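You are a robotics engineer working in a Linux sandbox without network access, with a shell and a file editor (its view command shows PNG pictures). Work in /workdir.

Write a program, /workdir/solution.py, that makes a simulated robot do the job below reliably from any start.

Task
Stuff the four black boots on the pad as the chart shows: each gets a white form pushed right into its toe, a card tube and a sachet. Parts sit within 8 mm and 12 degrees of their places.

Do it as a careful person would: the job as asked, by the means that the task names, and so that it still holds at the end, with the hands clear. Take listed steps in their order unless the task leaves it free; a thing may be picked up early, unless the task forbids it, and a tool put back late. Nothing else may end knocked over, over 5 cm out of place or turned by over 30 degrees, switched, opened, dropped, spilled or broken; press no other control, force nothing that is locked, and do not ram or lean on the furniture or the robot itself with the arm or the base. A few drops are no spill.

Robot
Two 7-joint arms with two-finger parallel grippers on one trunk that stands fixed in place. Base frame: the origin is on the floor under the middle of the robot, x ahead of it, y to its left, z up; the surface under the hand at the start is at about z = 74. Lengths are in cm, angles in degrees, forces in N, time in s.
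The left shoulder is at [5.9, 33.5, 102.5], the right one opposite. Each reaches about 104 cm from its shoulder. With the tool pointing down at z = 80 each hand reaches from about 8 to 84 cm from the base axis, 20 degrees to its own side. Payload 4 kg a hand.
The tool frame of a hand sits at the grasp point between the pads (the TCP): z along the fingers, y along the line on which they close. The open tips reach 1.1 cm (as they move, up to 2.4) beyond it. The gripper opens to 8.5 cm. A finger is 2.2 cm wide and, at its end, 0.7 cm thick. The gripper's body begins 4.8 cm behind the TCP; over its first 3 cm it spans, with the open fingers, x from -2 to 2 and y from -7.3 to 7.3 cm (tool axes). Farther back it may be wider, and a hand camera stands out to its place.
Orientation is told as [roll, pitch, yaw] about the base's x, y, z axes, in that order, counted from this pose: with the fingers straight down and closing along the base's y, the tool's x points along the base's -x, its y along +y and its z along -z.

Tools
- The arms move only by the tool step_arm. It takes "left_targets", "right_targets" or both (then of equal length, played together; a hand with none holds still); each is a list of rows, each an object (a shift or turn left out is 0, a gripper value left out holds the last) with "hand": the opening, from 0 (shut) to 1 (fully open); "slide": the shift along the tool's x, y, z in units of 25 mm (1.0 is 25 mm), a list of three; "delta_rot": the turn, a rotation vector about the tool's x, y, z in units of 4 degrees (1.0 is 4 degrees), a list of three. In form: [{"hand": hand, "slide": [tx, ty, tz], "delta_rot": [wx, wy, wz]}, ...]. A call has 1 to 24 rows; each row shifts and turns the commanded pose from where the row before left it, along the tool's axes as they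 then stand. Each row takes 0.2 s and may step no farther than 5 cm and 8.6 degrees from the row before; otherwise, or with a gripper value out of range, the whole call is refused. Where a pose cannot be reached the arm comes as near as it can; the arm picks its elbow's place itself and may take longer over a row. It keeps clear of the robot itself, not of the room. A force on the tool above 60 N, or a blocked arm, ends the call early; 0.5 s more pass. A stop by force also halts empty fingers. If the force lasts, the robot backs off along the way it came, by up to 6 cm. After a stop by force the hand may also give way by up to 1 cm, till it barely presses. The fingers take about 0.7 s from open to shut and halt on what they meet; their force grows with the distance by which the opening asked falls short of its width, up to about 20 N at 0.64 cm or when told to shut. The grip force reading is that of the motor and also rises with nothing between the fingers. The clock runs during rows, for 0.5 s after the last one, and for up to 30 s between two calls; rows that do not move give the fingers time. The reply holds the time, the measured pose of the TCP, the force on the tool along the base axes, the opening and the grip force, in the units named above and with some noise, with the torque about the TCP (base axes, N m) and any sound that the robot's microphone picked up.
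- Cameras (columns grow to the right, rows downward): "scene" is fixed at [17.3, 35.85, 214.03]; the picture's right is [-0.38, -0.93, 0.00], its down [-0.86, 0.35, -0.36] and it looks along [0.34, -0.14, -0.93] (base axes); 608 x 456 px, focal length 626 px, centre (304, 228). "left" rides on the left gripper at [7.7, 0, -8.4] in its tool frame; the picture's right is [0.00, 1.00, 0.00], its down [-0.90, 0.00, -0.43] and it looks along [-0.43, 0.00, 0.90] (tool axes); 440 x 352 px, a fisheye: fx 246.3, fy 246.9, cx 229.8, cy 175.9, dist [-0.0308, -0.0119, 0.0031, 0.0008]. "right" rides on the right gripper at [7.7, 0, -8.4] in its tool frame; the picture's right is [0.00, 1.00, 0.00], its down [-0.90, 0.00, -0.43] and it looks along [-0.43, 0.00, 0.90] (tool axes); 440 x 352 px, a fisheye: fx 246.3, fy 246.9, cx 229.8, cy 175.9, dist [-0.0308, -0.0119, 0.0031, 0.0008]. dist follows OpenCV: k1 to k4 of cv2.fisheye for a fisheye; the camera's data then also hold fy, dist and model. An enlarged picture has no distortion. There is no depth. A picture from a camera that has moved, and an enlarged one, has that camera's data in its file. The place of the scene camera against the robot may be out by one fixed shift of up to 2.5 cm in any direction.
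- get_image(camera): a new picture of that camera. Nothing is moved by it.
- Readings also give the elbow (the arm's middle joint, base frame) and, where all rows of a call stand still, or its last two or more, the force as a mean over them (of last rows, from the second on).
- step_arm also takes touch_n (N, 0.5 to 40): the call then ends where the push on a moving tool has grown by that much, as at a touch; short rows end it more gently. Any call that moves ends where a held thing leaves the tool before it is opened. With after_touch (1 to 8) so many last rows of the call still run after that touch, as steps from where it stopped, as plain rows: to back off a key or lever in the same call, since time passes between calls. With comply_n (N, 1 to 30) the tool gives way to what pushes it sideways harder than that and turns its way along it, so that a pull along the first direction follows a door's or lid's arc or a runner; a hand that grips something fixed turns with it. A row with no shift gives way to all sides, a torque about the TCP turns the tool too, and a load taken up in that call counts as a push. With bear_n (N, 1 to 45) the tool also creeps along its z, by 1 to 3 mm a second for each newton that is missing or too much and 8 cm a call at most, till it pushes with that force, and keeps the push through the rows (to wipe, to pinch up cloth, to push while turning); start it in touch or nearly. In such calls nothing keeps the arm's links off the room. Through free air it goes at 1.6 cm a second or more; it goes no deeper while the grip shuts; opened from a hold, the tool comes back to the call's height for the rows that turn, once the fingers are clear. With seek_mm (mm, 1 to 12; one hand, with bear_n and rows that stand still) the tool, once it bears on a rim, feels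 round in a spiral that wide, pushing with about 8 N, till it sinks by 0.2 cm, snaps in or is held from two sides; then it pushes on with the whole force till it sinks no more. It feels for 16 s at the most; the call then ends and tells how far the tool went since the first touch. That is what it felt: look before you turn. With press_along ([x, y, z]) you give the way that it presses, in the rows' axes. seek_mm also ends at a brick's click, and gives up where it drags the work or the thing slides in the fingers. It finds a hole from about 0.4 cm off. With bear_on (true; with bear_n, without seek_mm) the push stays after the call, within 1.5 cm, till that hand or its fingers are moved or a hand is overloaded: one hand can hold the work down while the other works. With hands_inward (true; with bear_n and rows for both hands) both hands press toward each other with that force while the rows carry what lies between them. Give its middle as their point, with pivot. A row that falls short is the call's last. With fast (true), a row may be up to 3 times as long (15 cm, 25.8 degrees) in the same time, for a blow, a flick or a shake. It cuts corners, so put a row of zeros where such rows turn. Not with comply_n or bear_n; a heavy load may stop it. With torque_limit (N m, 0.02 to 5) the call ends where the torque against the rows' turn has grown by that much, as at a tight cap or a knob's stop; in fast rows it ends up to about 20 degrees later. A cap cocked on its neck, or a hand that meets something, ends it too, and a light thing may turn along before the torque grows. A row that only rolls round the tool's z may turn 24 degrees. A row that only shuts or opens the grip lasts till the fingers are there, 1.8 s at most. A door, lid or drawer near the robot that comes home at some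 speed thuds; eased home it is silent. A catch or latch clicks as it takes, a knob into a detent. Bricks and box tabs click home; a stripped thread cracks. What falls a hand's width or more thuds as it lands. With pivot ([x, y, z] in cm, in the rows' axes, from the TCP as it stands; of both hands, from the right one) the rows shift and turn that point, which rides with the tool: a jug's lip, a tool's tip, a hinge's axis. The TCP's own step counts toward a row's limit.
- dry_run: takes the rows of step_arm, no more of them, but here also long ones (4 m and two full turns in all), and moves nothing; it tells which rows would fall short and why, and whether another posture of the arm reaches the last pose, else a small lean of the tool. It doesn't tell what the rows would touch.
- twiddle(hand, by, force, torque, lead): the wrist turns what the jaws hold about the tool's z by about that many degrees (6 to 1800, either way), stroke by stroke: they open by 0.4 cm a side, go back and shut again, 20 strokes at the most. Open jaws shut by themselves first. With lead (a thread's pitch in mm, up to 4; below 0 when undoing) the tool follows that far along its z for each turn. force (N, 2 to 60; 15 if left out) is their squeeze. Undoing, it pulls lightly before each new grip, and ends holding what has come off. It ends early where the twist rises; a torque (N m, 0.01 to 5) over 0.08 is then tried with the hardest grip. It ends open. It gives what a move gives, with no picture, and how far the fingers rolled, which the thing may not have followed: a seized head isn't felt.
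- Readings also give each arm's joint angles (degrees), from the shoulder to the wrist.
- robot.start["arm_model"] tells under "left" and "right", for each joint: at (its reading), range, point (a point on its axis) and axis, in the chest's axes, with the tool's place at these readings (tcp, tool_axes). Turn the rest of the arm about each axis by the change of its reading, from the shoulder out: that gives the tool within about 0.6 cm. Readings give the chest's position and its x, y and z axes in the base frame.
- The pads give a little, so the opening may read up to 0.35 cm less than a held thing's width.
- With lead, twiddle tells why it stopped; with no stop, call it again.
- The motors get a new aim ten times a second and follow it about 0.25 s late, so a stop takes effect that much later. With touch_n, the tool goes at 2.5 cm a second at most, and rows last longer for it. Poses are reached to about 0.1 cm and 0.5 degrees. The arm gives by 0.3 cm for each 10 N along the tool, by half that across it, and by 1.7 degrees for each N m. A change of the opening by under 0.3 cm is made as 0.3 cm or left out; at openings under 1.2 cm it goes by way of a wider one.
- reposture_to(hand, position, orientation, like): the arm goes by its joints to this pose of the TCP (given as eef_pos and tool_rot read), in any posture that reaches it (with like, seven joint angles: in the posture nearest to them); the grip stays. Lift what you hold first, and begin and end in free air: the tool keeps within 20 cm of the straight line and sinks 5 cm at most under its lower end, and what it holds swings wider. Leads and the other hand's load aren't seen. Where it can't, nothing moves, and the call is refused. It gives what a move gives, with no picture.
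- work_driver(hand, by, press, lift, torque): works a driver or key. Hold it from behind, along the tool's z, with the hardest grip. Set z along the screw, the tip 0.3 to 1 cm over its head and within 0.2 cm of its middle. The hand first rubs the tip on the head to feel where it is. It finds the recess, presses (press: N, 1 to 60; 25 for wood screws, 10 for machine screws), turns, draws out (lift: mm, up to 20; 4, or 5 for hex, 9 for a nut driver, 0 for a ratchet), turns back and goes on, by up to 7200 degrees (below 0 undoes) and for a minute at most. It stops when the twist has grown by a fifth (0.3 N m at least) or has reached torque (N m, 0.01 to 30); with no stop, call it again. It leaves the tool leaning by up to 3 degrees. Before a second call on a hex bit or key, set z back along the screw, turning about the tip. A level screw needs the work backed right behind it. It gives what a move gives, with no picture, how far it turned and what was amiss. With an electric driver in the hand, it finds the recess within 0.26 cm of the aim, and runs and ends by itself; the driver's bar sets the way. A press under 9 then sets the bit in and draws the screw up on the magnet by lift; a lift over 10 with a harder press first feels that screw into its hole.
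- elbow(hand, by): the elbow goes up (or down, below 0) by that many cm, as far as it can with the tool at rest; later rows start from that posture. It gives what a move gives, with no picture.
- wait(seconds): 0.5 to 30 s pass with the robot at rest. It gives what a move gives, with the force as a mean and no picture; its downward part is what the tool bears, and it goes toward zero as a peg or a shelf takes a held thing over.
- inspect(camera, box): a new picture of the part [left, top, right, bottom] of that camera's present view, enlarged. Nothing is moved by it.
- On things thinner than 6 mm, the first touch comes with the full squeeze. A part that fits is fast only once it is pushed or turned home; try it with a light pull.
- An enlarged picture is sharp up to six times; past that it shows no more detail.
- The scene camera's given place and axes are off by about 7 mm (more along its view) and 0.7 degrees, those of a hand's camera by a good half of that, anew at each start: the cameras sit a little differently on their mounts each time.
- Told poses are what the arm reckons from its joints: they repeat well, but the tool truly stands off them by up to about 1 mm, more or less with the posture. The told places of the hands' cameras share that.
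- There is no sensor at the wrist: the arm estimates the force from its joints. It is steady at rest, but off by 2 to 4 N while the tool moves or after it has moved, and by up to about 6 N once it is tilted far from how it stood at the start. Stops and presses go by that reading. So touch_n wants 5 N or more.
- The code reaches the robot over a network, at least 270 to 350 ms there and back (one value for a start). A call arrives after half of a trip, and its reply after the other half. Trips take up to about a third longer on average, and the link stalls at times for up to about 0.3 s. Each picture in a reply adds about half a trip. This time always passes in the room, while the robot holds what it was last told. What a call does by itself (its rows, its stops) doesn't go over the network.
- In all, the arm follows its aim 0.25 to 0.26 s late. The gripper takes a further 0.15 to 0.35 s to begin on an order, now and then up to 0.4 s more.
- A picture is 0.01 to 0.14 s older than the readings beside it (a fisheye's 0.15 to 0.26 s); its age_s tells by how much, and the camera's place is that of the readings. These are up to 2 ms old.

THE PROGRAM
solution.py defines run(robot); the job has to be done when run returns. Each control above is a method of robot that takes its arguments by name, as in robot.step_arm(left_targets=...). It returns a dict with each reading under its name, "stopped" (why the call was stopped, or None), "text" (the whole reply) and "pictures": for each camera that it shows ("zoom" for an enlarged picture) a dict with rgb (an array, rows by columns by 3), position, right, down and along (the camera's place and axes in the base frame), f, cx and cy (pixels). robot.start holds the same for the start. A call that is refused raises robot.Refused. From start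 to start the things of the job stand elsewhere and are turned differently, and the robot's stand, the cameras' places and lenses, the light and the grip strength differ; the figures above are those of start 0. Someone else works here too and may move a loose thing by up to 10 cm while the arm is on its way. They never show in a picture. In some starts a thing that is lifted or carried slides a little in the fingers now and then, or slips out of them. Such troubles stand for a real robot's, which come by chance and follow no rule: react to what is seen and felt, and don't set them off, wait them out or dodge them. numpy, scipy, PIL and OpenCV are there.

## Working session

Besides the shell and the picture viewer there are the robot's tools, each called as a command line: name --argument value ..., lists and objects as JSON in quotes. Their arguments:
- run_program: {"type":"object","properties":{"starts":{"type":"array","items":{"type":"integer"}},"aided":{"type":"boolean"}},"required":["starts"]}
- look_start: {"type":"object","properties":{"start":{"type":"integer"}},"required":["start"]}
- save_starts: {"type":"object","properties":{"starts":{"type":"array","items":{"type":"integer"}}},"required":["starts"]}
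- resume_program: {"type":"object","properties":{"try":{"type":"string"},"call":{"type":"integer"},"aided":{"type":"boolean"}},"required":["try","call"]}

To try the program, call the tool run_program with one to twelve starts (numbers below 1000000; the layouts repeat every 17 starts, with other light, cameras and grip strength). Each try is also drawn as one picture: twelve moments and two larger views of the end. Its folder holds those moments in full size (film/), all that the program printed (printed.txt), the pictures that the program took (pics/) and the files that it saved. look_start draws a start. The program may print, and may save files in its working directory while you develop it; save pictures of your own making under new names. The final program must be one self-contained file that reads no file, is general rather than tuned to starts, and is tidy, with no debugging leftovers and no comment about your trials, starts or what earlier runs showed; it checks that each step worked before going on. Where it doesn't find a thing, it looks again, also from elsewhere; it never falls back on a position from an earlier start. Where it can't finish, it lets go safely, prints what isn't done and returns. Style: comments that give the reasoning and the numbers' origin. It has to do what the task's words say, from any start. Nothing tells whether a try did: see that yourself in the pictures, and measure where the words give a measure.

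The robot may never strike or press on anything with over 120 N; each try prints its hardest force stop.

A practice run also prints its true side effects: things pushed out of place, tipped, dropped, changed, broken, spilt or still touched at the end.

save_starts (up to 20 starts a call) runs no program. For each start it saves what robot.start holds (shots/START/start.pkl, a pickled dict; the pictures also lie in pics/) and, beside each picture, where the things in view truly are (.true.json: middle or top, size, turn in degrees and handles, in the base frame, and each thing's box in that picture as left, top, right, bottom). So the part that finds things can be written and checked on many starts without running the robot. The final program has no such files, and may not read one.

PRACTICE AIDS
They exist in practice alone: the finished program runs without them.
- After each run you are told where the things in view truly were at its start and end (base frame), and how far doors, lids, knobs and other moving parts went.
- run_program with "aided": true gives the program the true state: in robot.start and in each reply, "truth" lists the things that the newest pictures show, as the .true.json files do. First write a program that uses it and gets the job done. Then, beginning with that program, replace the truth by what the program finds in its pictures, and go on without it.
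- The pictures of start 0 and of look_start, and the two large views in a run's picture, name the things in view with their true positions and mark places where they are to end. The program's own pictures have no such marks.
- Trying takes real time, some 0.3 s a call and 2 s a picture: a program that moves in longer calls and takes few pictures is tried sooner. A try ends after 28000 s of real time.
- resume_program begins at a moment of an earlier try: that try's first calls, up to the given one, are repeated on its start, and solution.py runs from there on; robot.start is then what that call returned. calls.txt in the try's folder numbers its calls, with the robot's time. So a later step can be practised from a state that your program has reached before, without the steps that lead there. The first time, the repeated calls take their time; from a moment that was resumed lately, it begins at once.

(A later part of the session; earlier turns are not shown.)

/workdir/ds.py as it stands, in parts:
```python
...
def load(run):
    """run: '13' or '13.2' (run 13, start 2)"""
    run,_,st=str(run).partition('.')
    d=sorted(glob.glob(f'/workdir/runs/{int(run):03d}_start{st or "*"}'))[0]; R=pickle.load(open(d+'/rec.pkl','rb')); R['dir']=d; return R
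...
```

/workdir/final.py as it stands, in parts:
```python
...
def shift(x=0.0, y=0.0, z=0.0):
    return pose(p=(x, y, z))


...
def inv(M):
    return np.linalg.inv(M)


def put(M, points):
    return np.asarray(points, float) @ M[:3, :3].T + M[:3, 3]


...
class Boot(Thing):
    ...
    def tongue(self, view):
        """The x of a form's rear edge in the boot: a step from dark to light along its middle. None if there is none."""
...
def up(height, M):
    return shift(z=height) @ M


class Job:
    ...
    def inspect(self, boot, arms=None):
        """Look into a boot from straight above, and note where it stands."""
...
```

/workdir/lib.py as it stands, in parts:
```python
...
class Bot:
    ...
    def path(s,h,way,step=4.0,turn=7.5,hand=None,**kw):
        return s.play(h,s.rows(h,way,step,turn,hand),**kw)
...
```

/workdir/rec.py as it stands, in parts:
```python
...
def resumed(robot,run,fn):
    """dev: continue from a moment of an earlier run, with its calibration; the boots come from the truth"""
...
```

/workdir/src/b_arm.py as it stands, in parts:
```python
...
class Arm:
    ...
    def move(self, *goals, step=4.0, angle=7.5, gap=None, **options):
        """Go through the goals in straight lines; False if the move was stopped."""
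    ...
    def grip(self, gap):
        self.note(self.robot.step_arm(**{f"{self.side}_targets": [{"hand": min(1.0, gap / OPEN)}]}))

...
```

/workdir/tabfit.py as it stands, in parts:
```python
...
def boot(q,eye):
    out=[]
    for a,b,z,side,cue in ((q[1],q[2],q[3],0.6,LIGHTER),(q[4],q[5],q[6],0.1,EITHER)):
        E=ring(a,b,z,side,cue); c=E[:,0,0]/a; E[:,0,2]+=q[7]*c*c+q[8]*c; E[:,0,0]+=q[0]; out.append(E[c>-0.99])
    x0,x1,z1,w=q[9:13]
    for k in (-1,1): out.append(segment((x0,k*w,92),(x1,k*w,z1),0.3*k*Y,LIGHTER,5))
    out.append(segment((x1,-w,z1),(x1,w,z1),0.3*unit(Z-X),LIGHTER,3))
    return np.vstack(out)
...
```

```bash
cd /workdir && cat src/f_things.py src/g_grips.py; cat rec.py; cat stub.py; cat lg.sh
```

```text
# ---------------------------------------------------------------- the things

def turned(rest, yaws):
    return [spin(yaw * Z) @ rest for yaw in yaws]


def resting(height, roll=0, pitch=0):
    return shift(z=TABLE + height) @ spin(pitch * Y) @ spin(roll * X)


class Thing:
    """Something on the table. Its class tells how it looks and lies, and how much room it takes."""
    shape = colour = None
    standing, fallen = [], []  # attitudes: the usual ones, and groups of those in which it may land if dropped
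    wobble = 0  # degrees by which it may lie off a fallen attitude
    middle, hull, apart = (0, 0, 0), None, 0  # points in its own frame; two finds nearer than apart are one thing
    hint, sure = 0.5, 0.5  # the search score worth a fit, and the match that settles it: above those of false finds

    def __init__(self, M):
        self.pose, self.score = M, 0
        self.grip = self.in_hand = self.taken_at = None

    @property
    def name(self):
        return type(self).__name__.lower()

    @property
    def centre(self):
        return put(self.pose, self.middle)

    @property
    def upright(self):
        return self.pose[2, 2] > 0.97

    def columns(self):
        points = put(self.pose, self.hull)
        return np.c_[points[:, :2], np.full(len(points), 0.4), points[:, 2]]

    def refit(self, views, spread=1.0, lenience=1.0):
        """Follow the thing to where the views show it. False if they do not show it nearby."""
        turn = 0 if self.upright and len(self.standing) == 1 else 6 * spread
        tilt = 0 if self.upright or len(views) < 2 else self.wobble  # one view tells no depth
        M, self.score = fit(self.shape, views, self.pose, (spread, spread, tilt / 20, tilt, tilt, turn), shift(*self.centre))
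        if shown := self.score >= lenience * self.sure:
            self.pose = M
        return shown


class Form(Thing):
    shape, colour = staticmethod(form_outline), staticmethod(pulp_colour)
    standing = turned(resting(0), range(-45, 46, 15))
    # On its feet, on its back or on either side. It is much alike from both ends, so each way round is a group.
    fallen = [turned(rest, range(yaw, yaw + 180, 15)) for yaw in (-90, 90)
              for rest in (resting(0), resting(5.4, 180, 23), resting(4.5, 132, 16), resting(4.5, -132, 16))]
    wobble, middle, hull, apart = 5, (0, 0, 3), FORM[::4, ::5].reshape(-1, 3), 6
    hint, sure = 0.33, 0.36


class Tube(Thing):
    shape = staticmethod(tube_outline)
    standing = [resting(0)]
    fallen = [standing, turned(resting(TUBE_OUT, 0, 90) @ shift(z=-8), range(0, 180, 12))]
    middle, apart = (0, 0, 8), 5
    hull = np.array([(2.6 * cos(a), 2.6 * sin(a), z) for a in range(0, 360, 30) for z in (0, 4, 8, 12, 16)])
    hint = 0.4

    def columns(self):
        return np.insert(put(self.pose, [TUBE_LONG * Z]), 2, 2.9, 1) if self.upright else super().columns()

    def alike(self):
        """The poses that are the same as its own."""
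        return [self.pose @ end @ spin(yaw * Z) for end in (np.eye(4), shift(z=TUBE_LONG) @ spin(180 * X)) for yaw in YAWS]


class Sachet(Thing):
    shape = staticmethod(sachet_outline)
    # The height of its middle, roll and pitch: flat on the table or the rack; propped against the rack; upright in a
    # slot or on the rack; aslant in a slot; on a long edge, on the table or the rack.
    fallen = [turned(resting(height, roll, pitch) @ shift(z=-2.6), range(0, 360 if (roll + pitch) % 90 else 180, 15))
              for height, roll, pitch in ((0.4, 90, 0), (2.6, 90, 0), (1.8, 55, 0), (2.9, 0, 0), (4.8, 0, 0),
                                          (3.6, 0, 30), (3.4, 0, 60), (2.1, 0, 90), (4.2, 0, 90))]
    wobble, middle, apart = 12, (0, 0, 2.6), 2.5
    hull = np.array(list(itertools.product((-1.8, -0.6, 0.6, 1.8), [0], (0.2, 2.6, 5.2))))
    hint, sure = 0.44, 0.55

    def alike(self):
        return [self.pose @ end @ spin(yaw * Z) for end in (np.eye(4), shift(z=5.2) @ spin(180 * X)) for yaw in (0, 180)]


class Rack(Thing):
    shape = staticmethod(rack_outline)
    standing = turned(resting(0), range(0, 180, 12))
    fallen = [standing]
    middle, apart = (0, 0, 2), 8
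    hull = np.array(list(itertools.product(np.linspace(-6.8, 6.8, 9), np.linspace(-4.3, 4.3, 6), [2.2])))
    hint, sure = 0.6, 0.47

    def sachets(self, view):
        """The sachets in the slots: a slot with none shows dark wood."""
        pixels = view.project(put(self.pose, [[(x + d, y, 2.4) for d in (-0.8, 0, 0.8)] for x, y in SLOTS]))
        tone = view.sample(pixels).mean(1)
        filled = (tone[:, 2] - tone[:, 0] > -14) & (tone[:, 1] > 130) & view.shows(pixels).all(1)
        return [Sachet(self.pose @ shift(x, y, 0.45)) for (x, y), there in zip(SLOTS, filled) if there]


HEEL = shift(-8.28, 0, 77.85) @ spin(1.65 * Y)  # a tube's place in a boot: the insole slopes forward a little


def tongue_height(x):
    """The top of a form's tongue sinks as the form slides down from the heel into the toe."""
    return np.interp(x, (-10.2, -8.8, -6.5, -3.9), (87.7, 87.15, 86.4, 85.95))


class Boot(Thing):
    shape = staticmethod(lambda eye: MOUTH)
    standing = turned(np.eye(4), range(-30, 31, 15))
    middle, apart = (-6.85, 0, 91), 8
    hull = np.array(list(itertools.product((-13, 0, 13), (-5, 5), (75, 85))))
    hint = 0.55

    def __init__(self, M):
        super().__init__(M)
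        self.mark = self.tube = self.insole = None
        self.served, self.nudges, self.flaw = False, 0, None

    def columns(self):
        # x, radius and top of the shaft, the pull tab and the vamp
        own = np.array([(-6.6, 3.9, 90.9), (-9.3, 3.3, 91.3), (-3.9, 3.3, 91.3), (-11.5, 1.5, 91.4), (-13, 0.8, 94.1),
                        (1, 4.7, 85), (6, 5, 82), (9, 4.5, 81)])
        return np.c_[put(self.pose, own[:, :1] * X)[:, :2], own[:, 1:]]

    def sharpen(self, view):
        """Against a light ground the piping shows its outer edge, against a dark one its inner edge or both."""
        light = view.sample(view.project(put(self.pose, boot_rim(0.7, 1)[:, :1]))).mean((1, 2)) > 145
        edges = np.vstack([boot_rim(0.08, 1)[light], boot_rim(-0.09, 1)[~light], boot_rim(0.18, -1)[~light], TAB])
        self.pose = fit(lambda eye: edges, [view], self.pose, (0.3, 0.3, 0, 0, 0, 2), shift(*self.centre))[0]

    def tongue(self, view):
        """The x of a form's rear edge in the boot: a step from dark to light along its middle. None if there is none."""
        x = np.arange(-11.5, -2.4, 0.05)
        line = np.c_[x, 0 * x, tongue_height(x)]
        tone = view.sample(view.project(put(self.pose, [line + y * Y for y in (-0.8, -0.4, 0, 0.4, 0.8)]))).mean((0, 2))
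        step = tone[12:] - tone[:-12]  # 60 or more at a tongue, under 20 in an empty boot
        self.step = step.max()
        return np.average(x[6:-6], weights=np.maximum(step - 0.8 * step.max(), 0)) if step.max() > 35 else None

    def see_tube(self, view):
        """The tube whose upper end shows in the boot, or None."""
        for height in (0, 0.8):  # it may have come down on its sachet
            guess = shift(z=height) @ self.pose @ HEEL
            M, score = fit(lambda eye: TUBE_END, [view], guess, (1.6, 0.8, 0.4, 0, 0, 0), self.pose)
            self.tube_score = score
            if score > 0.68:  # 0.87 or more with a tube, up to 0.51 without
                return Tube(M)

    def has_sachet(self, zoom):
        """Deep in the tube a sachet is no brighter than the insole's print, so the empty tube's picture is kept."""
        steps = np.linspace(-1.7, 1.7, 69)
        grid = put(self.pose @ HEEL, np.stack(np.meshgrid(steps, steps, [0]), -1)[:, :, 0])
        insole = gaussian_filter(zoom.sample(zoom.project(grid)).mean(-1), 2)
        if self.insole is None:
            self.insole = insole
        # The two correlate by 0.86 or more while the tube is empty, and by 0.77 at most with a sachet in it.
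        self.same = cv2.matchTemplate(self.insole, insole[8:-8, 8:-8], cv2.TM_CCOEFF_NORMED).max()
        return self.same < (0.87 if self.served else 0.8)

    def sachet_lean(self, zoom):
        """How far the sachet's top is from the tube's axis, as a vector, if it leans by over 8 degrees; else None.

        Its top seam is then a sharp step from light to dark (22 or more; the print gives 16), well off the axis.
        """
        along, across = np.meshgrid(np.linspace(-1.6, 1.6, 31), np.linspace(-1.8, 1.8, 73))
        seams = []
        for M in (self.tube.pose @ spin(yaw * Z) for yaw in range(0, 360, 4)):
            tone = zoom.sample(zoom.project(put(M, np.stack([along, across, 5 + 0 * along], -1))))
            tone = gaussian_filter(tone.mean(-1), (0.6, 1))
            step = np.percentile(tone[:-4] - tone[4:], 40, axis=1)
            seams.append((step.max(), across[step.argmax() + 2, 0], M[:3, 1]))
        step, aside, way = max(seams, key=first)
        self.seam = step, aside
        return aside * way if step > 19 and aside > 0.78 else None


def spot(kind, views, middle, extent, groups=None):
    """The things of a kind that the views show within the extent round the middle, the surest first."""
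    things = []
    for attitudes in groups or [kind.standing]:
        for score, M in search(kind.shape, views, attitudes, middle, extent, 0.9, kind.colour):
            thing = kind(M)
            showing = [view for view in views if view.shows(view.project(thing.centre))]
            showing.sort(key=lambda view: -unit(view.eye - thing.centre)[2])
            if score > kind.hint and showing and thing.refit(showing[:4], 1.2) and thing.centre[2] > TABLE:
                things.append(thing)
    found = []
    for thing in sorted(things, key=lambda thing: -thing.score - 0.1 * (thing.pose[2, 2] > 0.999)):  # plumb is likelier
        if all(norm(thing.centre - other.centre) > kind.apart for other in found):
            found.append(thing)
    return found


# ---------------------------------------------------------------- grips

class Grip(NamedTuple):
    pose: np.ndarray  # of the tool in the thing's frame
    opening: float  # the gap to come with
    squeeze: float  # the gap asked for
    widths: tuple  # between which the gap reads when the thing is held
    release: float  # the gap to let go with
    dislike: float = 0  # in units of merit


def pinch(M, opening=2.6, dislike=0):
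    """A firm hold on a thin wall, with the pads 2 cm over its edge; M lies 1 cm inside of that edge."""
    return Grip(M @ shift(z=-1.4), opening, 0, (0.05, 1.3), 1.6, dislike)  # a flat wall reads 0.12, a curved one 0.7


def tongue_pinch(roll, lean, side):
    """A form's tongue is part of a cylinder that slopes by 44 degrees. The fingers come from behind and aside."""
    along, out = np.array([cos(44), 0, -sin(44)]), np.array([sin(44), 0, cos(44)])
    normal, round_ = cos(roll) * out + sin(roll) * Y, cos(roll) * Y - sin(roll) * out
    middle = np.array([-7.9, 0, 9.45]) - 3.9 * out + 3.65 * normal + (lean / 90 + cos(lean)) * along
    return pose(axes_along(cos(lean) * along - sin(lean) * round_, side * normal), middle)


def wall_pinch(i, lean, side):
    """Anywhere on the form's rear edge, at its point i."""
    normal, edge = FORM_NORMALS[0, i], unit(FORM[0, i + 1] - FORM[0, i - 1])
    inward = unit(np.cross(edge, normal) * np.sign(np.cross(edge, normal)[0]))
    return pose(axes_along(cos(lean) * inward + sin(lean) * edge, side * normal), FORM[0, i] + inward)


TONGUE_GRIPS = [pinch(tongue_pinch(*angles), dislike=0.7 * k) for k, angles in
                enumerate(((18, 30, -1), (20, 35, -1), (15, 25, -1), (20, 40, -1), (18, 30, 1), (20, 35, 1)))]
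WALL_GRIPS = [pinch(wall_pinch(i, lean, side), 3.2, abs(lean) / 25)
              for i in (1, 2, 4, 7, 10, 20, 23, 26, 28, 29) for lean in range(-45, 46, 15) for side in (-1, 1)]
# A tube stands 2 cm out of a boot, so the pads go just under its end. Asking for 0.4 cm less than its width gives
# about 11 N. The steep tilts serve for a tube that lies.
TUBE_GRIPS = [Grip(shift(z=15.3) @ pointing(0, tilt) @ shift(z=-0.85), 8, 5.1, (5.18, 5.9), 6.8, abs(tilt - 20) / 15)
              for tilt in (20, 10, 30, 40, 0, 50, 58, -50, -58)]
# A sachet is taken by its faces.
FACE_GRIPS = [Grip(shift(z=4.3) @ pointing(0, tilt) @ shift(z=-1.4), 3, 0, (0.4, 1.2), 1.8, tilt / 8)
              for tilt in (0, 15, 30, 45)]
# One that lies flat is taken lightly by its edges, with the fingers aslant and their corners 1 mm over the ground.
EDGE_GRIPS = [Grip(shift(0, 0.28, 4.5) @ pointing(90, tilt) @ spin(180 * Z) @ shift(1.1, 0, -tip_reach(4)),
                   5.4, 3.6, (3.68, 4.4), 5, abs(tilt - 50) / 10) for tilt in (50, 40, 60)]
"""dev only: wraps the robot, keeps every picture with its truth and readings, logs to log.txt"""
import pickle, numpy as np, traceback, time, sys
class Rec:
    def __init__(s,robot):
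        s._r=robot; s.start=robot.start; s.Refused=robot.Refused; s.log=[]; s.n=0; s.tag=''; s.last=robot.start; s.truth=robot.start.get('truth'); s.f=open('log.txt','w')
    def say(s,*a): print(f'[{s.n}]',*a,file=s.f,flush=True)
    def __getattr__(s,name):
        f=getattr(s._r,name)
        def call(**kw):
            s.n+=1
            try: r=f(**kw)
            except s.Refused as e: s.say(f'{name} REFUSED {e}'); raise
            fr=sys._getframe(1); names=[]
            while fr:
                if fr.f_code.co_filename.endswith('final.py') and fr.f_code.co_name not in ('look','run','look_at','<listcomp>','move','travel','finds_way','follow','persist','look_from','look_aslant'): names.append(fr.f_code.co_name)
                fr=fr.f_back
            tag='.'.join(names[::-1][-2:]) or s.tag
            if name=='reposture_to': s.say('reposture', s.last[kw['hand']+'_joint angles'],r[kw['hand']+'_joint angles'])
            if 'left_eef_pos' in r: s.last=r
            if r.get('stopped'): s.say(f'{tag} stopped: {r["stopped"][:90]}')
            if name=='dry_run' and 'short' in r['text']: s.say(f'{tag} dry: {r["text"][:160]}')
            if 'text' in r and name!='dry_run':
                extra=[l for l in r['text'].split('\n') if 'times; it has' not in l and not l.startswith(('t:','head pan','left_','right_','chest','left joints','right joints','taken','every row','stopped'))]
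                if extra: s.say(f'{tag} said: {extra}')
            e=dict(n=s.n,name=name,tag=tag,kw={k:v for k,v in kw.items() if 'targets' not in k},read={k:v for k,v in s.last.items() if k not in('pictures','text','truth','arm_model')},truth=r.get('truth') if r.get('pictures') else None,pics=r.get('pictures'))
            if e['truth']: s.truth=e['truth']
            s.log.append(e); return r
        return call
    def dump(s,**kw): pickle.dump(dict(start=s.start,log=s.log,**kw),open('rec.pkl','wb'))
def drive(robot,fn=None):
    import final as F
    np.set_printoptions(suppress=True,precision=2,linewidth=200)
    r=Rec(robot); t=time.process_time()
    def both(*a): print(f'[{r.n}]',*a); r.say('PRINT',*a)
    F.print=both
    def near(thing):
        name={'boot':'black boot','rack':'none'}.get(thing.name,thing.name); c=F.put(thing.pose,{'boot':(0,0,84),'form':(0,0,4.9)}.get(thing.name,thing.middle))
        T=[x for x in r.truth or [] if name in x['name']]
        if not T: return ''
        x=min(T,key=lambda x:F.norm(c-x['centre'])); return f"err {(c-x['centre'])[:2]} yaw {x['yaw']} tilt {x['tilt']}"
    def wrap(cls,name,after):
        f=getattr(cls,name)
        def g(self,*a,**k):
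            out=f(self,*a,**k); after(self,out,*a); return out
        setattr(cls,name,g)
    wrap(F.Thing,'refit',lambda s,o,*a: sys._getframe(2).f_code.co_name not in('spot','inspect') and r.say('refit',s.name,f'{s.score:.2f}',s.centre,round(F.heading(s.pose),1),near(s)))
    wrap(F.Boot,'sharpen',lambda s,o,*a: r.say('boot',f'{s.score:.2f}',s.centre,round(F.heading(s.pose),1),near(s)))
    wrap(F.Boot,'tongue',lambda s,o,*a: r.say('tongue',o and round(o,2),round(s.step)))
    wrap(F.Boot,'see_tube',lambda b,o,v: r.say('tube_in',f'{b.tube_score:.2f}',o and (F.inv(b.pose@F.HEEL)@o.pose)[:3,3],o and near(o)))
    wrap(F.Boot,'sachet_lean',lambda b,o,v: r.say('sachet_lean','%.0f %.2f'%b.seam)); wrap(F.Boot,'has_sachet',lambda b,o,v: r.say('has_sachet',o,f'{b.same:.2f}'))
    wrap(F.Job,'shift_tube',lambda s,o,b,*a: r.say('SHIFTED',len(a)))
    wrap(F.Job,'on_mark',lambda s,o,b: o or r.say('PUTBACK'))
    wrap(F.Job,'check_hold',lambda s,o,arm,*a: r.say('hold',f'{arm.load.score:.2f}','%.2f/%.2f'%s.both,F.put(arm.load.in_hand,arm.load.middle),'gap',arm.gap,near(type(arm.load)(arm.pose@arm.load.in_hand)),'boot',s.seen))
    wrap(F.Job,'take',lambda s,o,arm,th,*a: r.say('took',th.name,arm.side,'gap',arm.gap,'tilt',round(np.degrees(np.arccos(min(1,-arm.pose[2,2]))))))
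    wrap(F.Job,'rummage',lambda s,o,*a: r.say('rummage',a[0],*[f'{x.name}{x.centre.round(1)}{x.score:.2f}{x.pose[2,:3]}' for x in o]))
    wrap(F.Job,'take_stock',lambda s,o: r.say('stock',*[f'{x.name}{x.centre[:2].round()}{x.score:.2f}' for x in s.boots+s.loose]))
    job=F.Job(r)
    try: fn(job,r) if fn else job.run()
    except Exception: print(traceback.format_exc()[-900:])
    finally:
        try: judge(r,F)
        except Exception: r.say(traceback.format_exc()[-600:])
        r.dump(cal={a.side:a.calibration for a in job.arms}); print('cpu',round(time.process_time()-t),'calls',r.n,'t',r.last['t'])

def judge(r,F):
    T=r.get_image(camera='scene').get('truth')
    if not T: return
    B0=[t for t in r.start['truth'] if 'black boot' in t['name']]
    for b,b0 in zip([t for t in T if 'black boot' in t['name']],B0):
        B=F.flat(*b['centre'][:2],0,b['yaw']); out=f"JUDGE boot {F.norm(np.subtract(b['centre'],b0['centre'])):.1f} {b['yaw']-b0['yaw']:.0f}"
        for name,at in (('form',(3.9,0,81.4)),('tube',(-8,0,85.85)),('sachet',(-8,0,80.4))):
            c=[(F.put(F.inv(B),t['centre'])-at,t) for t in T if name in t['name']]; d,t=min(c,key=lambda x:F.norm(x[0]))
            out+=f" | {name} "+(f"{d.round(1)} t{t['tilt']}" if F.norm(d)<6 else '-')
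        r.say(out)

def resumed(robot,run,fn):
    """dev: continue from a moment of an earlier run, with its calibration; the boots come from the truth"""
    import ds,final as F
    R=ds.load(run)
    class P:
        def __getattr__(s,n): return getattr(robot,n)
    p=P(); p.start={**R['start'],**{k:v for k,v in robot.start.items() if k!='truth'}}
    if 'left_eef_pos' not in robot.start: p.start.update(robot.wait(seconds=0.5)); p.start['truth']=R['start']['truth']
    def go(job,r):
        for a in job.arms: a.calibration=R['cal'][a.side]
        job.boots=[F.Boot(F.flat(*t['centre'][:2],0,t['yaw'])) for t in R['start']['truth'] if 'black boot' in t['name']]
        x,y,_=job.boots[0].pose[:3,3]-job.boots[3].pose[:3,3]
        job.pad=F.flat(*np.mean([b.pose[:3,3] for b in job.boots],0),np.degrees(np.arctan2(-x,y)))
        for b in job.boots: b.mark=b.pose
        job.working=min(job.arms,key=lambda a:abs(a.pose[1,3]))
        fn(job,r)
    drive(p,go)
import sys; sys.path.insert(0,'/workdir')
from rec import drive
def run(robot): drive(robot)
#!/bin/bash
# lg.sh RUNDIR from to
awk -v a=$2 -v b=$3 '{n=substr($1,2)+0} n>=a && n<=b' runs/$1/log.txt | grep -v "\] boot 0\.\|tube_in\|refit boot\|would_reach\|\] tongue\|has_sachet\|reposture\|heard: thud\|\] hold" | sed 's/np.float64//g; s/  */ /g; s/\[ /[/g' | cut -c1-${4:-230}
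```

```bash
cd /workdir && ./lg.sh 034_start38 100 150 230; tail -5 runs/034_start38/printed.txt
```

```text
[105] refit form 0.55 [36.97 63.75 77. ] -9.2 err [0.17 -0.05] yaw -9.0 tilt 3
[105] refit form 0.55 [36.97 63.75 77. ] -9.2 err [0.17 -0.05] yaw -9.0 tilt 3
[109] took form left gap 0.72 tilt 61
[472] Not done: boot 2 from the left, from the form on.
cpu 61 calls 473 t 1005.5
```

```bash
cd /workdir && awk '{n=substr($1,2)+0} n>=60 && n<=175' runs/034_start38/log.txt | sed 's/np.float64//g; s/  */ /g; s/\[ /[/g' | cut -c1-220 | head -70; sed -n 108,135p runs/034_start38/calls.txt | cut -c1-200; cat ds.py
```

```text
[61] boot 0.88 [41.25 40.45 91. ] 0.3 err [0. 0.08] yaw 1.0 tilt 0
[67] stock boot[41. 40.]0.88 boot[41. 29.]0.87 boot[42. 15.]0.87 boot[42. 4.]0.87 tube[74. -14.]0.78 tube[55. -26.]0.77 tube[52. -14.]0.77 tube[60. -9.]0.75 rack[33. -15.]0.72 form[67. 63.]0.58 form[55. 53.]0.55 form[37.
[70] boot 0.90 [41.22 40.39 91. ] 0.3 err [-0.03 0.04] yaw 1.0 tilt 0
[70] tongue None 8
[74] refit form 0.59 [34.62 52.94 77. ] 2.4 err [0.02 -0.06] yaw 3.0 tilt 3
[74] refit form 0.59 [34.62 52.94 77. ] 2.4 err [0.02 -0.06] yaw 3.0 tilt 3
[78] took form left gap 0.67 tilt 60
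[81] hold 0.37 0.37/0.37 [-3.21 -0.87 9.94] gap 0.67 err [0.07 -0.12] yaw 3.0 tilt 55 boot ((0.6865332001245467), array([0.02, 0.05]))
[89] boot 0.87 [41.24 40.44 91. ] 0.3 err [-0.01 0.08] yaw 1.0 tilt 0
[89] tongue -8.79 118
[98] boot 0.87 [41.22 40.49 91. ] 0.4 err [-0.03 0.14] yaw 1.0 tilt 0
[98] tongue -4.34 83
[101] boot 0.87 [41.45 29.09 91. ] 0.7 err [-0. -0.12] yaw 1.0 tilt 0
[101] tongue None 6
[105] refit form 0.55 [36.97 63.75 77. ] -9.2 err [0.17 -0.05] yaw -9.0 tilt 3
[105] refit form 0.55 [36.97 63.75 77. ] -9.2 err [0.17 -0.05] yaw -9.0 tilt 3
[109] took form left gap 0.72 tilt 61
[112] hold 0.48 0.48/0.48 [-3.16 -0.87 9.89] gap 0.72 err [0.09 -0.31] yaw 3.0 tilt 56 boot ((0.39465047362257677), array([-0.48, -0.26]))
[120] boot 0.87 [41.47 29.12 91. ] 0.7 err [0.02 -0.1 ] yaw 1.0 tilt 0
[120] tongue -11.08 81
[129] boot 0.87 [41.45 29.14 91. ] 0.7 err [-0. -0.08] yaw 1.0 tilt 0
[129] tongue -11.07 82
[138] boot 0.88 [41.44 29.12 91. ] 0.7 err [-0.01 -0.09] yaw 1.0 tilt 0
[138] tongue -11.07 85
[147] boot 0.87 [41.45 29.12 91. ] 0.8 err [0. -0.09] yaw 1.0 tilt 0
[147] tongue -11.08 82
[156] boot 0.87 [41.45 29.1 91. ] 0.7 err [-0. -0.12] yaw 1.0 tilt 0
[156] tongue -11.08 79
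[165] boot 0.86 [41.43 29.1 91. ] 0.7 err [-0.02 -0.11] yaw 1.0 tilt 0
[165] tongue -11.07 82
[174] boot 0.86 [41.49 29.1 91. ] 0.7 err [0.04 -0.12] yaw 1.0 tilt 0
[174] tongue -11.08 80
108 230.8 s step_arm
109 232.7 s step_arm
110 233.0 s dry_run
111 237.4 s step_arm
112 237.8 s get_image
113 240.1 s step_arm
114 245.7 s step_arm
115 249.6 s step_arm
116 251.0 s step_arm
117 254.2 s step_arm
118 254.6 s dry_run
119 259.0 s step_arm
120 259.3 s get_image
121 260.1 s dry_run
122 265.1 s step_arm
123 269.3 s step_arm
124 273.1 s step_arm
125 274.1 s step_arm
126 277.1 s step_arm
127 277.5 s dry_run
128 281.3 s step_arm
129 281.6 s get_image
130 282.4 s dry_run
131 287.4 s step_arm
132 291.6 s step_arm
133 295.4 s step_arm
134 296.4 s step_arm
135 299.3 s step_arm
import pickle,cv2,numpy as np,glob,sys
def load(run):
    """run: '13' or '13.2' (run 13, start 2)"""
    run,_,st=str(run).partition('.')
    d=sorted(glob.glob(f'/workdir/runs/{int(run):03d}_start{st or "*"}'))[0]; R=pickle.load(open(d+'/rec.pkl','rb')); R['dir']=d; return R
def pics(R,tag=None,ns=None):
    out=[]
    for e in R['log']:
        if e['pics'] and (tag is None or e['tag'].startswith(tag)) and (ns is None or e['n'] in ns):
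            for k,p in e['pics'].items(): out.append(dict(p,n=e['n'],tag=e['tag'],truth=e['truth'],read=e['read'],side=e['kw'].get('camera'),key=k))
    return out
def sheet(ims,labels,out='v/a.png',cols=4,sc=1.0,g=0.7):
    L=[]
    for im,l in zip(ims,labels):
        im=(255*(im/255.)**g).astype(np.uint8)
        if sc!=1: im=cv2.resize(im,None,fx=sc,fy=sc,interpolation=cv2.INTER_CUBIC if sc>1 else cv2.INTER_AREA)
        im=np.ascontiguousarray(im[...,::-1]); cv2.putText(im,l,(3,14),0,0.5,(0,255,255),1); L.append(im)
    H=max(i.shape[0] for i in L);W=max(i.shape[1] for i in L); M=np.zeros(((len(L)+cols-1)//cols*H,cols*W,3),np.uint8)
    for k,i in enumerate(L): M[k//cols*H:k//cols*H+i.shape[0],k%cols*W:k%cols*W+i.shape[1]]=i
    cv2.imwrite('/workdir/'+out,M)
if __name__=='__main__':
    P=[]; a=sys.argv[2]
    for run in sys.argv[1].split(','):
        R=load(run)
        if a[0].isdigit():
            ns=set()
            for part in a.split(','):
                lo,_,hi=part.partition('-'); ns|=set(range(int(lo),int(hi or lo)+1))
            Q=pics(R,ns=ns)
        else:
            Q=[]
            for t in a.split(','):
                t,_,k=t.partition(':'); q=pics(R,t); Q+=q[int(k):][:1] if k else q
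        P+=[dict(p,run=run) for p in Q]
    sheet([p['rgb'] for p in P],[f"{p['run']} {p['n']} {p['tag']}" for p in P],cols=int(sys.argv[3]) if len(sys.argv)>3 else 4,sc=float(sys.argv[4]) if len(sys.argv)>4 else 0.9,g=float(sys.argv[5]) if len(sys.argv)>5 else 0.7)
```

```bash
cd /workdir && cat src/e_shapes.py; grep -h "\] tongue" runs/03[0-4]*/log.txt runs/02[5-9]*/log.txt | awk '{print $3}' | grep -v None | sort -n | awk '{printf "%s ", $1}'
```

```text
# ---------------------------------------------------------------- the things' shapes, measured in pictures

def ring(a, b, z, side, cue, n=36):
    """An ellipse round the z axis; side is the step outward."""
    t = np.arange(n) * 360 / n
    along = np.c_[-a * sin(t), b * cos(t), 0 * t]
    return outline(np.c_[a * cos(t), b * sin(t), z + 0 * t], side * unit(np.cross(along, Z)), cue, along)


# A form is a thin shell, open below and behind. Its frame lies on the table, x toward the tip. Each rib, from the
# cut rear edge to the tip, gives the x and z of its feet, the x and z of its crest, and its half width.
RIBS = [(-2.5, 0.2, -8.0, 9.35, 3.33), (-1.15, 0.2, -4.6, 6.35, 3.23), (1.0, 0.25, -1.3, 4.55, 3.13),
        (3.5, 0.25, 3.5, 3.8, 2.9), (5.45, 0.3, 6.55, 2.95, 2.7), (6.3, 0.35, 7.9, 0.5, 2.4)]


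def form_surface():
    foot_x, foot_z, crest_x, crest_z, width = PchipInterpolator(range(6), RIBS)(np.linspace(0, 5, 21)).T[..., None]
    t = np.linspace(2, 178, 31)
    aside, rise = np.sign(cos(t)) * abs(cos(t)) ** 0.87, sin(t) ** 0.87  # a little squarer than an ellipse
    return np.stack([foot_x + (crest_x - foot_x) * rise ** 0.53, width * aside, foot_z + (crest_z - foot_z) * rise], -1)


FORM = form_surface()
FORM_NORMALS = unit(np.cross(np.gradient(FORM, axis=1), np.gradient(FORM, axis=0)))


def form_outline(eye):
    sight = unit(eye - FORM)
    facing, forward = dot(FORM_NORMALS, sight), unit(np.gradient(FORM, axis=0))
    points, inward, along = [], [], []
    for f, S, N in ((facing, FORM, FORM_NORMALS), (facing.T, FORM.swapaxes(0, 1), FORM_NORMALS.swapaxes(0, 1))):
        i, j = np.nonzero(f[:, 1:] * f[:, :-1] < 0)  # where the surface turns away
        s = (f[i, j] / (f[i, j] - f[i, j + 1]))[:, None]
        points.append(S[i, j] + s * (S[i, j + 1] - S[i, j]))
        inward.append(-N[i, j] - s * (N[i, j + 1] - N[i, j]))
        along.append(np.cross(inward[-1], eye - points[-1]))
    outside, below = facing > 0, eye[2] < 0
    cut = dot(forward[0], sight[0]) < -0.3  # where the rear edge shows its brown cut face
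    for where, into, shown in ((np.s_[:, 0], FORM[:, 1] - FORM[:, 0], outside[:, 0] != below),
                               (np.s_[:, -1], FORM[:, -2] - FORM[:, -1], outside[:, -1] != below),
                               (np.s_[-1, ::2], -forward[-1, ::2], outside[-1, ::2] != below),
                               (np.s_[0], forward[0], (outside[0] | below) & ~cut)):
        points.append(FORM[where][shown])
        inward.append(into[shown])
        along.append(np.gradient(FORM[where], axis=0)[shown])
    points, inward, along = np.vstack(points), unit(np.vstack(inward)), np.vstack(along)
    cut &= outside[0] | (dot(eye - FORM[0, 15], (-0.88, 0, -0.47)) > -0.5 * abs(eye[1]))  # the eye is behind the rear edge
    rear, out, round_ = FORM[0][cut], FORM_NORMALS[0][cut], np.gradient(FORM[0], axis=0)[cut]
    return np.vstack([outline(points, 1.5 * inward, BLUER, along), outline(points, 0.5 * inward, EITHER, along),
                      outline(rear, -0.1 * out, BROWNER - LIGHTER / 2, round_)])


def boot_rim(out, side):
    """A line round a boot's mouth, so far outside the middle of its piping. It rises toward both ends.

    A boot's frame lies under the middle of its length, at floor level, x toward the toe.
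    """
    rim = ring(6.06 + out, 3.73 + out, 91.02, side, LIGHTER, 48)
    c = rim[:, 0, 0] / (6.06 + out)
    rim[:, 0] += np.c_[-6.85 + 0 * c, 0 * c, 0.74 * c ** 2 + 0.35 * c]
    return rim[c > -0.99]


TAB = np.vstack([segment((-12.67, 0.67 * k, 92), (-13.13, 0.67 * k, 93.9), 0.3 * k * Y, LIGHTER, 4) for k in (-1, 1)]
                + [segment((-13.13, -0.67, 93.9), (-13.13, 0.67, 93.9), 0.2 * (Z - X), LIGHTER, 3)])
MOUTH = np.vstack([boot_rim(0, 0.6), TAB])
TUBE_OUT, TUBE_IN, TUBE_LONG = 2.76, 2.485, 16.0
TUBE_END = np.vstack([ring(2.8, 2.8, TUBE_LONG, -0.1, EITHER), ring(2.47, 2.47, TUBE_LONG, 0.1, LIGHTER)])  # in a boot


def tube_outline(eye):
    """A tube's frame lies in its lower end."""
    edges = []
    for z, facing in ((0, eye[2] < 0), (TUBE_LONG, eye[2] > TUBE_LONG)):
        outer = ring(TUBE_OUT, TUBE_OUT, z, -0.4, BROWNER, 28)
        near = dot(eye[:2] - outer[:, 0, :2], outer[:, 0, :2]) > 0
        if facing:
            outer[near, 2] /= 4
            outer[near, 3] = LIGHTER  # the cut end against the wall
            far = ring(TUBE_IN, TUBE_IN, TUBE_LONG - z, 0.2, EITHER, 28)  # as far as it shows through the bore
            through = eye + (far[:, 0] - eye) * (z - eye[2]) / (TUBE_LONG - z - eye[2])
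            edges += [outer, ring(TUBE_IN, TUBE_IN, z, 0.1, LIGHTER, 28), far[norm(through[:, :2]) < TUBE_IN - 0.15]]
        else:
            outer[:, 2] = 0.4 * np.sign(TUBE_LONG / 2 - z) * Z
            edges.append(outer[near])
    away = norm(eye[:2])
    for k in (-1, 1) if away > TUBE_OUT + 1 else ():
        a = np.degrees(np.arctan2(eye[1], eye[0]) + k * np.arccos(TUBE_OUT / away))
        out = np.array([cos(a), sin(a), 0])
        edges.append(segment(TUBE_OUT * out, TUBE_OUT * out + TUBE_LONG * Z, -0.6 * out, BROWNER, 13))
    return np.vstack(edges)


SLOTS = [(x, y) for x in (-3.58, 3.58) for y in (-2.46, 2.46)]


def rack_outline(eye):
    """The rack's frame lies on the table, x along its slots."""
    a, b, top = 6.95, 4.47, 2.16
    edges = []
    for x, y in SLOTS:
        mirror = np.diag([np.sign(x), np.sign(y), 1, 1])
        end, flank = np.where(put(mirror, eye)[:2] > (a, b), 0, top)  # of a side that shows, the foot is the outline
        quarter = [segment((a, 0, end), (a, b, end), -0.6 * X, BROWNER, 4), segment((0, b, flank), (a, b, flank), -0.6 * Y, BROWNER, 6)]
        edges += [carried(mirror, e) for e in quarter]
        for k in (-1, 1):
            edges += [segment((x - 2.13, y + 0.5 * k, top), (x + 2.13, y + 0.5 * k, top), 0.1 * k * Y, LIGHTER, 4),
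                      segment((x + 2.13 * k, y - 0.5, top), (x + 2.13 * k, y + 0.5, top), 0.1 * k * X, LIGHTER, 2)]
    return np.vstack(edges)


# A sachet is a pillow of 4 x 0.8 x 5.2 cm. Its frame lies in its lower seam, x along that.
PILLOW = np.array([*itertools.product((-2, 2), [0], (0, 5.2)), *itertools.product((-0.8, 0.8), (-0.36, 0.36), (1.3, 3.9))])


def sachet_outline(eye):
    sight = unit(2.6 * Z - eye)
    seen = (PILLOW - eye) @ axes_along(sight, np.roll(sight, 1) * (1, -1, 2))
    corners = PILLOW[cv2.convexHull(np.float32(seen[:, :2] / seen[:, 2:]), returnPoints=False)[:, 0]]
    edges = []
    for a, b in zip(corners, np.roll(corners, 1, 0)):
        across = np.cross(b - a, sight)
        inward = unit(across) * np.sign(dot(across, 2.6 * Z - a))
        edges += [segment(a, b, step * inward, cue, 1 + int(1.5 * norm(across)))
                  for step, cue in ((0.35, BLUER), (0.2, EITHER))]
    return np.vstack(edges)
-11.1 -11.09 -11.08 -11.08 -11.08 -11.08 -11.08 -11.08 -11.08 -11.07 -11.07 -11.07 -11.07 -9.31 -9.28 -9.23 -9.22 -9.22 -9.22 -9.22 -9.21 -9.21 -9.17 -9.16 -9.15 -9.12 -9.11 -9.08 -9.07 -9.06 -9.06 -9.06 -9.06 -9.05 -9.04 -9.03 -9.03 -9.02 -9.02 -9.02 -8.98 -8.97 -8.96 -8.94 -8.94 -8.93 -8.92 -8.9 -8.9 -8.89 -8.87 -8.87 -8.85 -8.84 -8.83 -8.81 -8.81 -8.8 -8.79 -8.78 -8.78 -8.76 -8.76 -8.72 -8.67 -8.6 -8.45 -8.45 -4.46 -4.39 -4.37 -4.34 -4.34 -4.33 -4.33 -4.32 -4.32 -4.31 -4.31 -4.3 -4.3 -4.3 -4.29 -4.28 -4.28 -4.28 -4.27 -4.27 -4.27 -4.27 -4.27 -4.26 -4.26 -4.25 -4.24 -4.23 -4.23 -4.23 -4.22 -4.22 -4.21 -4.21 -4.2 -4.2 -4.2 -4.2 -4.19 -4.19 -4.19 -4.19 -4.18 -4.17 -4.16 -4.14 -4.14 -4.13 -4.13 -4.13 -4.11 -4.11 -4.1 -4.09 -4.08 
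```

```bash
cd /workdir && python ds.py 34.38 81,89,112,120,129,138 3 1.1 0.6; python - <<'E'
import ds,numpy as np,final as F
np.set_printoptions(suppress=True,precision=2,linewidth=200)
R=ds.load('34.38')
for e in R['log']:
    if 80<=e['n']<=86 or 110<=e['n']<=127:
        r=e['read']; print(e['n'],e['name'],e['tag'],r['left_eef_pos'],r['left_tool_rot'],r['left_ft_force'],r['left_finger_gap'],r['stopped'],r['left_joint angles'])
    if e['n'] in (81,89,112,120,129):
        for t in e['truth']:
            if 'form' in t['name'] and t['centre'][2]>79.5: print('   ',t['name'],t['centre'],t['yaw'],t['tilt'],t['size'])
E
```

```text
80 step_arm form_step.bring_form [42.79, 42.25, 112.85] [12.5, 25.6, 114.1] [-0.5, 0.2, -0.1] 0.67 None [104.5, -29.6, 110.9, 77.7, -0.3, 96.6, 76.5]
81 get_image bring_form.check_hold [42.79, 42.25, 112.85] [12.5, 25.6, 114.1] [-0.5, 0.2, -0.1] 0.67 None [104.5, -29.6, 110.9, 77.7, -0.3, 96.6, 76.5]
    white shoe form [43.7, 40.6, 103.6] 3.0 55 [15.5, 6.9, 10.0]
82 step_arm form_step.bring_form [43.58, 42.14, 106.32] [18.5, 22.6, 116.5] [-0.1, 0.1, -0.2] 0.67 None [111.7, -35.4, 115.9, 81.4, 4.5, 92.6, 72.9]
83 step_arm form_step.bring_form [46.26, 42.14, 96.62] [15.2, 23.9, 115.1] [-0.9, 1.1, -0.8] 0.67 None [114.0, -42.4, 119.2, 90.2, 9.8, 76.3, 74.9]
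84 step_arm form_step.bring_form [42.91, 42.13, 92.01] [-22.6, 33.4, 96.6] [-1.2, 0.7, -2.1] 0.67 None [82.1, -45.7, 102.9, 125.9, 11.5, 30.6, 97.6]
85 step_arm let_go.grip [42.91, 42.12, 92.01] [-22.8, 33.4, 96.4] [-2.2, 0.1, -1.5] 1.6 None [82.0, -45.7, 102.8, 126.0, 11.6, 30.4, 97.7]
86 step_arm form_step.bring_form [40.32, 44.84, 99.63] [-22.7, 33.4, 96.5] [-2.0, 2.1, -2.4] 1.6 None [68.9, -41.9, 89.7, 118.9, 6.1, 47.0, 99.2]
    white shoe form [46.7, 40.7, 81.9] 2.0 5 [15.5, 6.9, 10.0]
110 dry_run bring_form.would_reach [29.04, 66.88, 89.02] [-54.3, 32.6, 68.8] [-1.4, -0.3, -1.9] 0.72 None [55.1, -92.9, 85.4, 92.4, 33.8, 79.5, 130.2]
111 step_arm form_step.bring_form [42.91, 30.79, 112.81] [12.1, 25.8, 114.4] [-0.8, 0.6, -0.2] 0.72 None [105.7, -28.9, 94.7, 87.2, 0.7, 86.2, 59.0]
112 get_image bring_form.check_hold [42.91, 30.79, 112.81] [12.1, 25.8, 114.4] [-0.8, 0.6, -0.2] 0.72 None [105.7, -28.9, 94.7, 87.2, 0.7, 86.2, 59.0]
    white shoe form [51.8, 40.7, 81.4] 0.0 2 [15.5, 6.9, 10.0]
    white shoe form [43.9, 29.3, 103.8] 3.0 56 [15.5, 6.9, 10.0]
113 step_arm form_step.bring_form [43.75, 30.9, 106.26] [18.6, 23.1, 116.9] [-0.1, 1.7, -1.9] 0.72 None [115.1, -35.4, 103.0, 90.4, 5.1, 82.8, 56.3]
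114 step_arm form_step.bring_form [46.43, 31.01, 96.6] [15.6, 24.4, 116.0] [0.2, 0.4, -2.3] 0.67 None [119.2, -42.4, 109.5, 99.0, 11.8, 66.7, 58.2]
115 step_arm form_step.bring_form [43.15, 30.94, 91.93] [-22.8, 34.3, 96.6] [-0.9, -0.2, 0.0] 0.72 None [93.8, -40.9, 99.1, 137.1, 21.4, 14.1, 72.6]
116 step_arm let_go.grip [43.13, 30.94, 91.92] [-22.8, 34.2, 96.6] [-1.0, 0.6, 0.5] 1.6 None [93.8, -40.8, 99.1, 137.2, 21.4, 13.9, 72.6]
117 step_arm form_step.bring_form [40.44, 33.77, 99.46] [-22.9, 34.2, 96.7] [-0.7, 0.8, -2.5] 1.6 None [74.5, -41.8, 76.5, 130.9, 15.7, 33.9, 73.0]
118 dry_run inspect.would_reach [40.44, 33.77, 99.46] [-22.9, 34.2, 96.7] [-0.7, 0.8, -2.5] 1.6 None [74.5, -41.8, 76.5, 130.9, 15.7, 33.9, 73.0]
119 step_arm form_step.inspect [37.67, 29.5, 99.05] [0.0, 25.6, 173.7] [-1.6, 1.5, -2.0] 8.48 None [17.6, -11.5, 9.5, 133.7, 4.8, 32.1, -5.1]
120 get_image form_step.inspect [37.67, 29.5, 99.05] [0.0, 25.6, 173.7] [-1.6, 1.5, -2.0] 8.48 None [17.6, -11.5, 9.5, 133.7, 4.8, 32.1, -5.1]
    white shoe form [51.8, 40.7, 81.4] 0.0 2 [15.5, 6.9, 10.0]
    white shoe form [45.3, 29.3, 82.6] 3.0 7 [15.5, 6.9, 10.0]
121 dry_run push_form.would_reach [37.67, 29.5, 99.05] [0.0, 25.6, 173.7] [-1.6, 1.5, -2.0] 8.48 None [17.6, -11.5, 9.5, 133.7, 4.8, 32.1, -5.1]
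122 step_arm form_step.push_form [38.28, 29.05, 97.26] [12.6, 0.1, 90.6] [-0.5, -0.8, -1.9] 0.0 None [16.9, 16.3, 14.7, 103.4, -5.0, 73.5, 89.0]
123 step_arm form_step.push_form [38.25, 29.06, 89.09] [21.1, 0.0, 90.7] [1.8, 0.1, -2.0] 0.0 None [15.2, 29.3, 14.8, 104.0, -8.3, 69.0, 92.9]
124 step_arm form_step.push_form [43.13, 29.08, 87.72] [-7.0, 0.0, 90.6] [-0.8, -0.1, -0.6] 0.0 None [18.2, 18.4, 14.6, 121.7, -7.1, 33.6, 90.5]
125 step_arm form_step.push_form [42.76, 29.18, 88.2] [-5.2, 0.2, 90.7] [-0.6, 1.0, -1.7] 0.0 None [17.7, 18.3, 14.5, 120.3, -7.1, 37.0, 90.8]
126 step_arm form_step.push_form [42.21, 29.14, 97.4] [-3.1, -0.1, 90.6] [-1.1, 0.4, -2.2] 0.0 None [19.1, 10.1, 15.1, 109.9, -2.7, 57.3, 86.5]
127 dry_run inspect.would_reach [42.21, 29.14, 97.4] [-3.1, -0.1, 90.6] [-1.1, 0.4, -2.2] 0.0 None [19.1, 10.1, 15.1, 109.9, -2.7, 57.3, 86.5]
    white shoe form [51.8, 40.7, 81.4] 0.0 2 [15.5, 6.9, 10.0]
    white shoe form [45.3, 29.3, 82.6] 3.0 7 [15.5, 6.9, 10.0]
```

View /workdir/v/a.png

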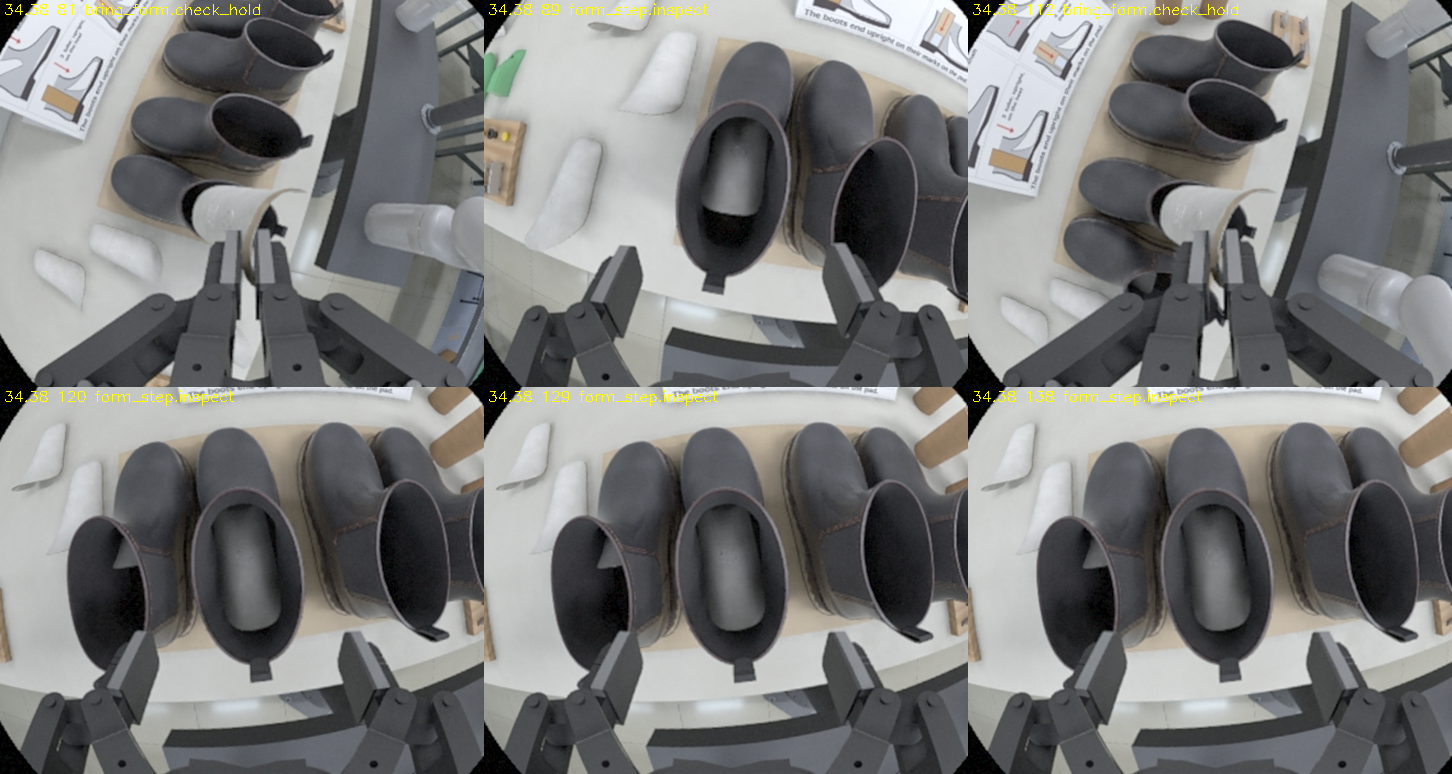

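```bash
cd /workdir && cat > solution.py <<'E'
import sys; sys.path.insert(0,'/workdir')
import rec, numpy as np
def run(robot):
    import final as F
    def go(job,r):
        arm=job.left; boot=job.boots[1]
        def tell(tag):
            T=r.get_image(camera='left')['truth']
            for t in T:
                if 'form' in t['name'] and t['centre'][2]>79.5 and abs(t['centre'][1]-29)<4:
                    print(tag,F.put(F.inv(boot.pose),t['centre']),t['yaw'],t['tilt'],{k:v for k,v in t.items() if k not in('name','centre','yaw','tilt','size','box')},'gap',arm.gap,r.last['left_ft_force'])
        tell('held')
        arm.grip(1.6); tell('let go')
        r.wait(seconds=1); tell('waited')
        arm.move(arm.aim@F.shift(z=-1.5),step=0.8); tell('1.5 back')
        arm.move(arm.aim@F.shift(z=-1.5),step=0.8); tell('3 back')
        arm.move(F.up(3,arm.aim@F.shift(z=-3)),step=0.8); tell('6 back')
        v=job.inspect(boot,[arm]); print(boot.tongue(v)); tell('end')
    rec.resumed(robot,'34.38',go)
E
```

```text
(no output)
```

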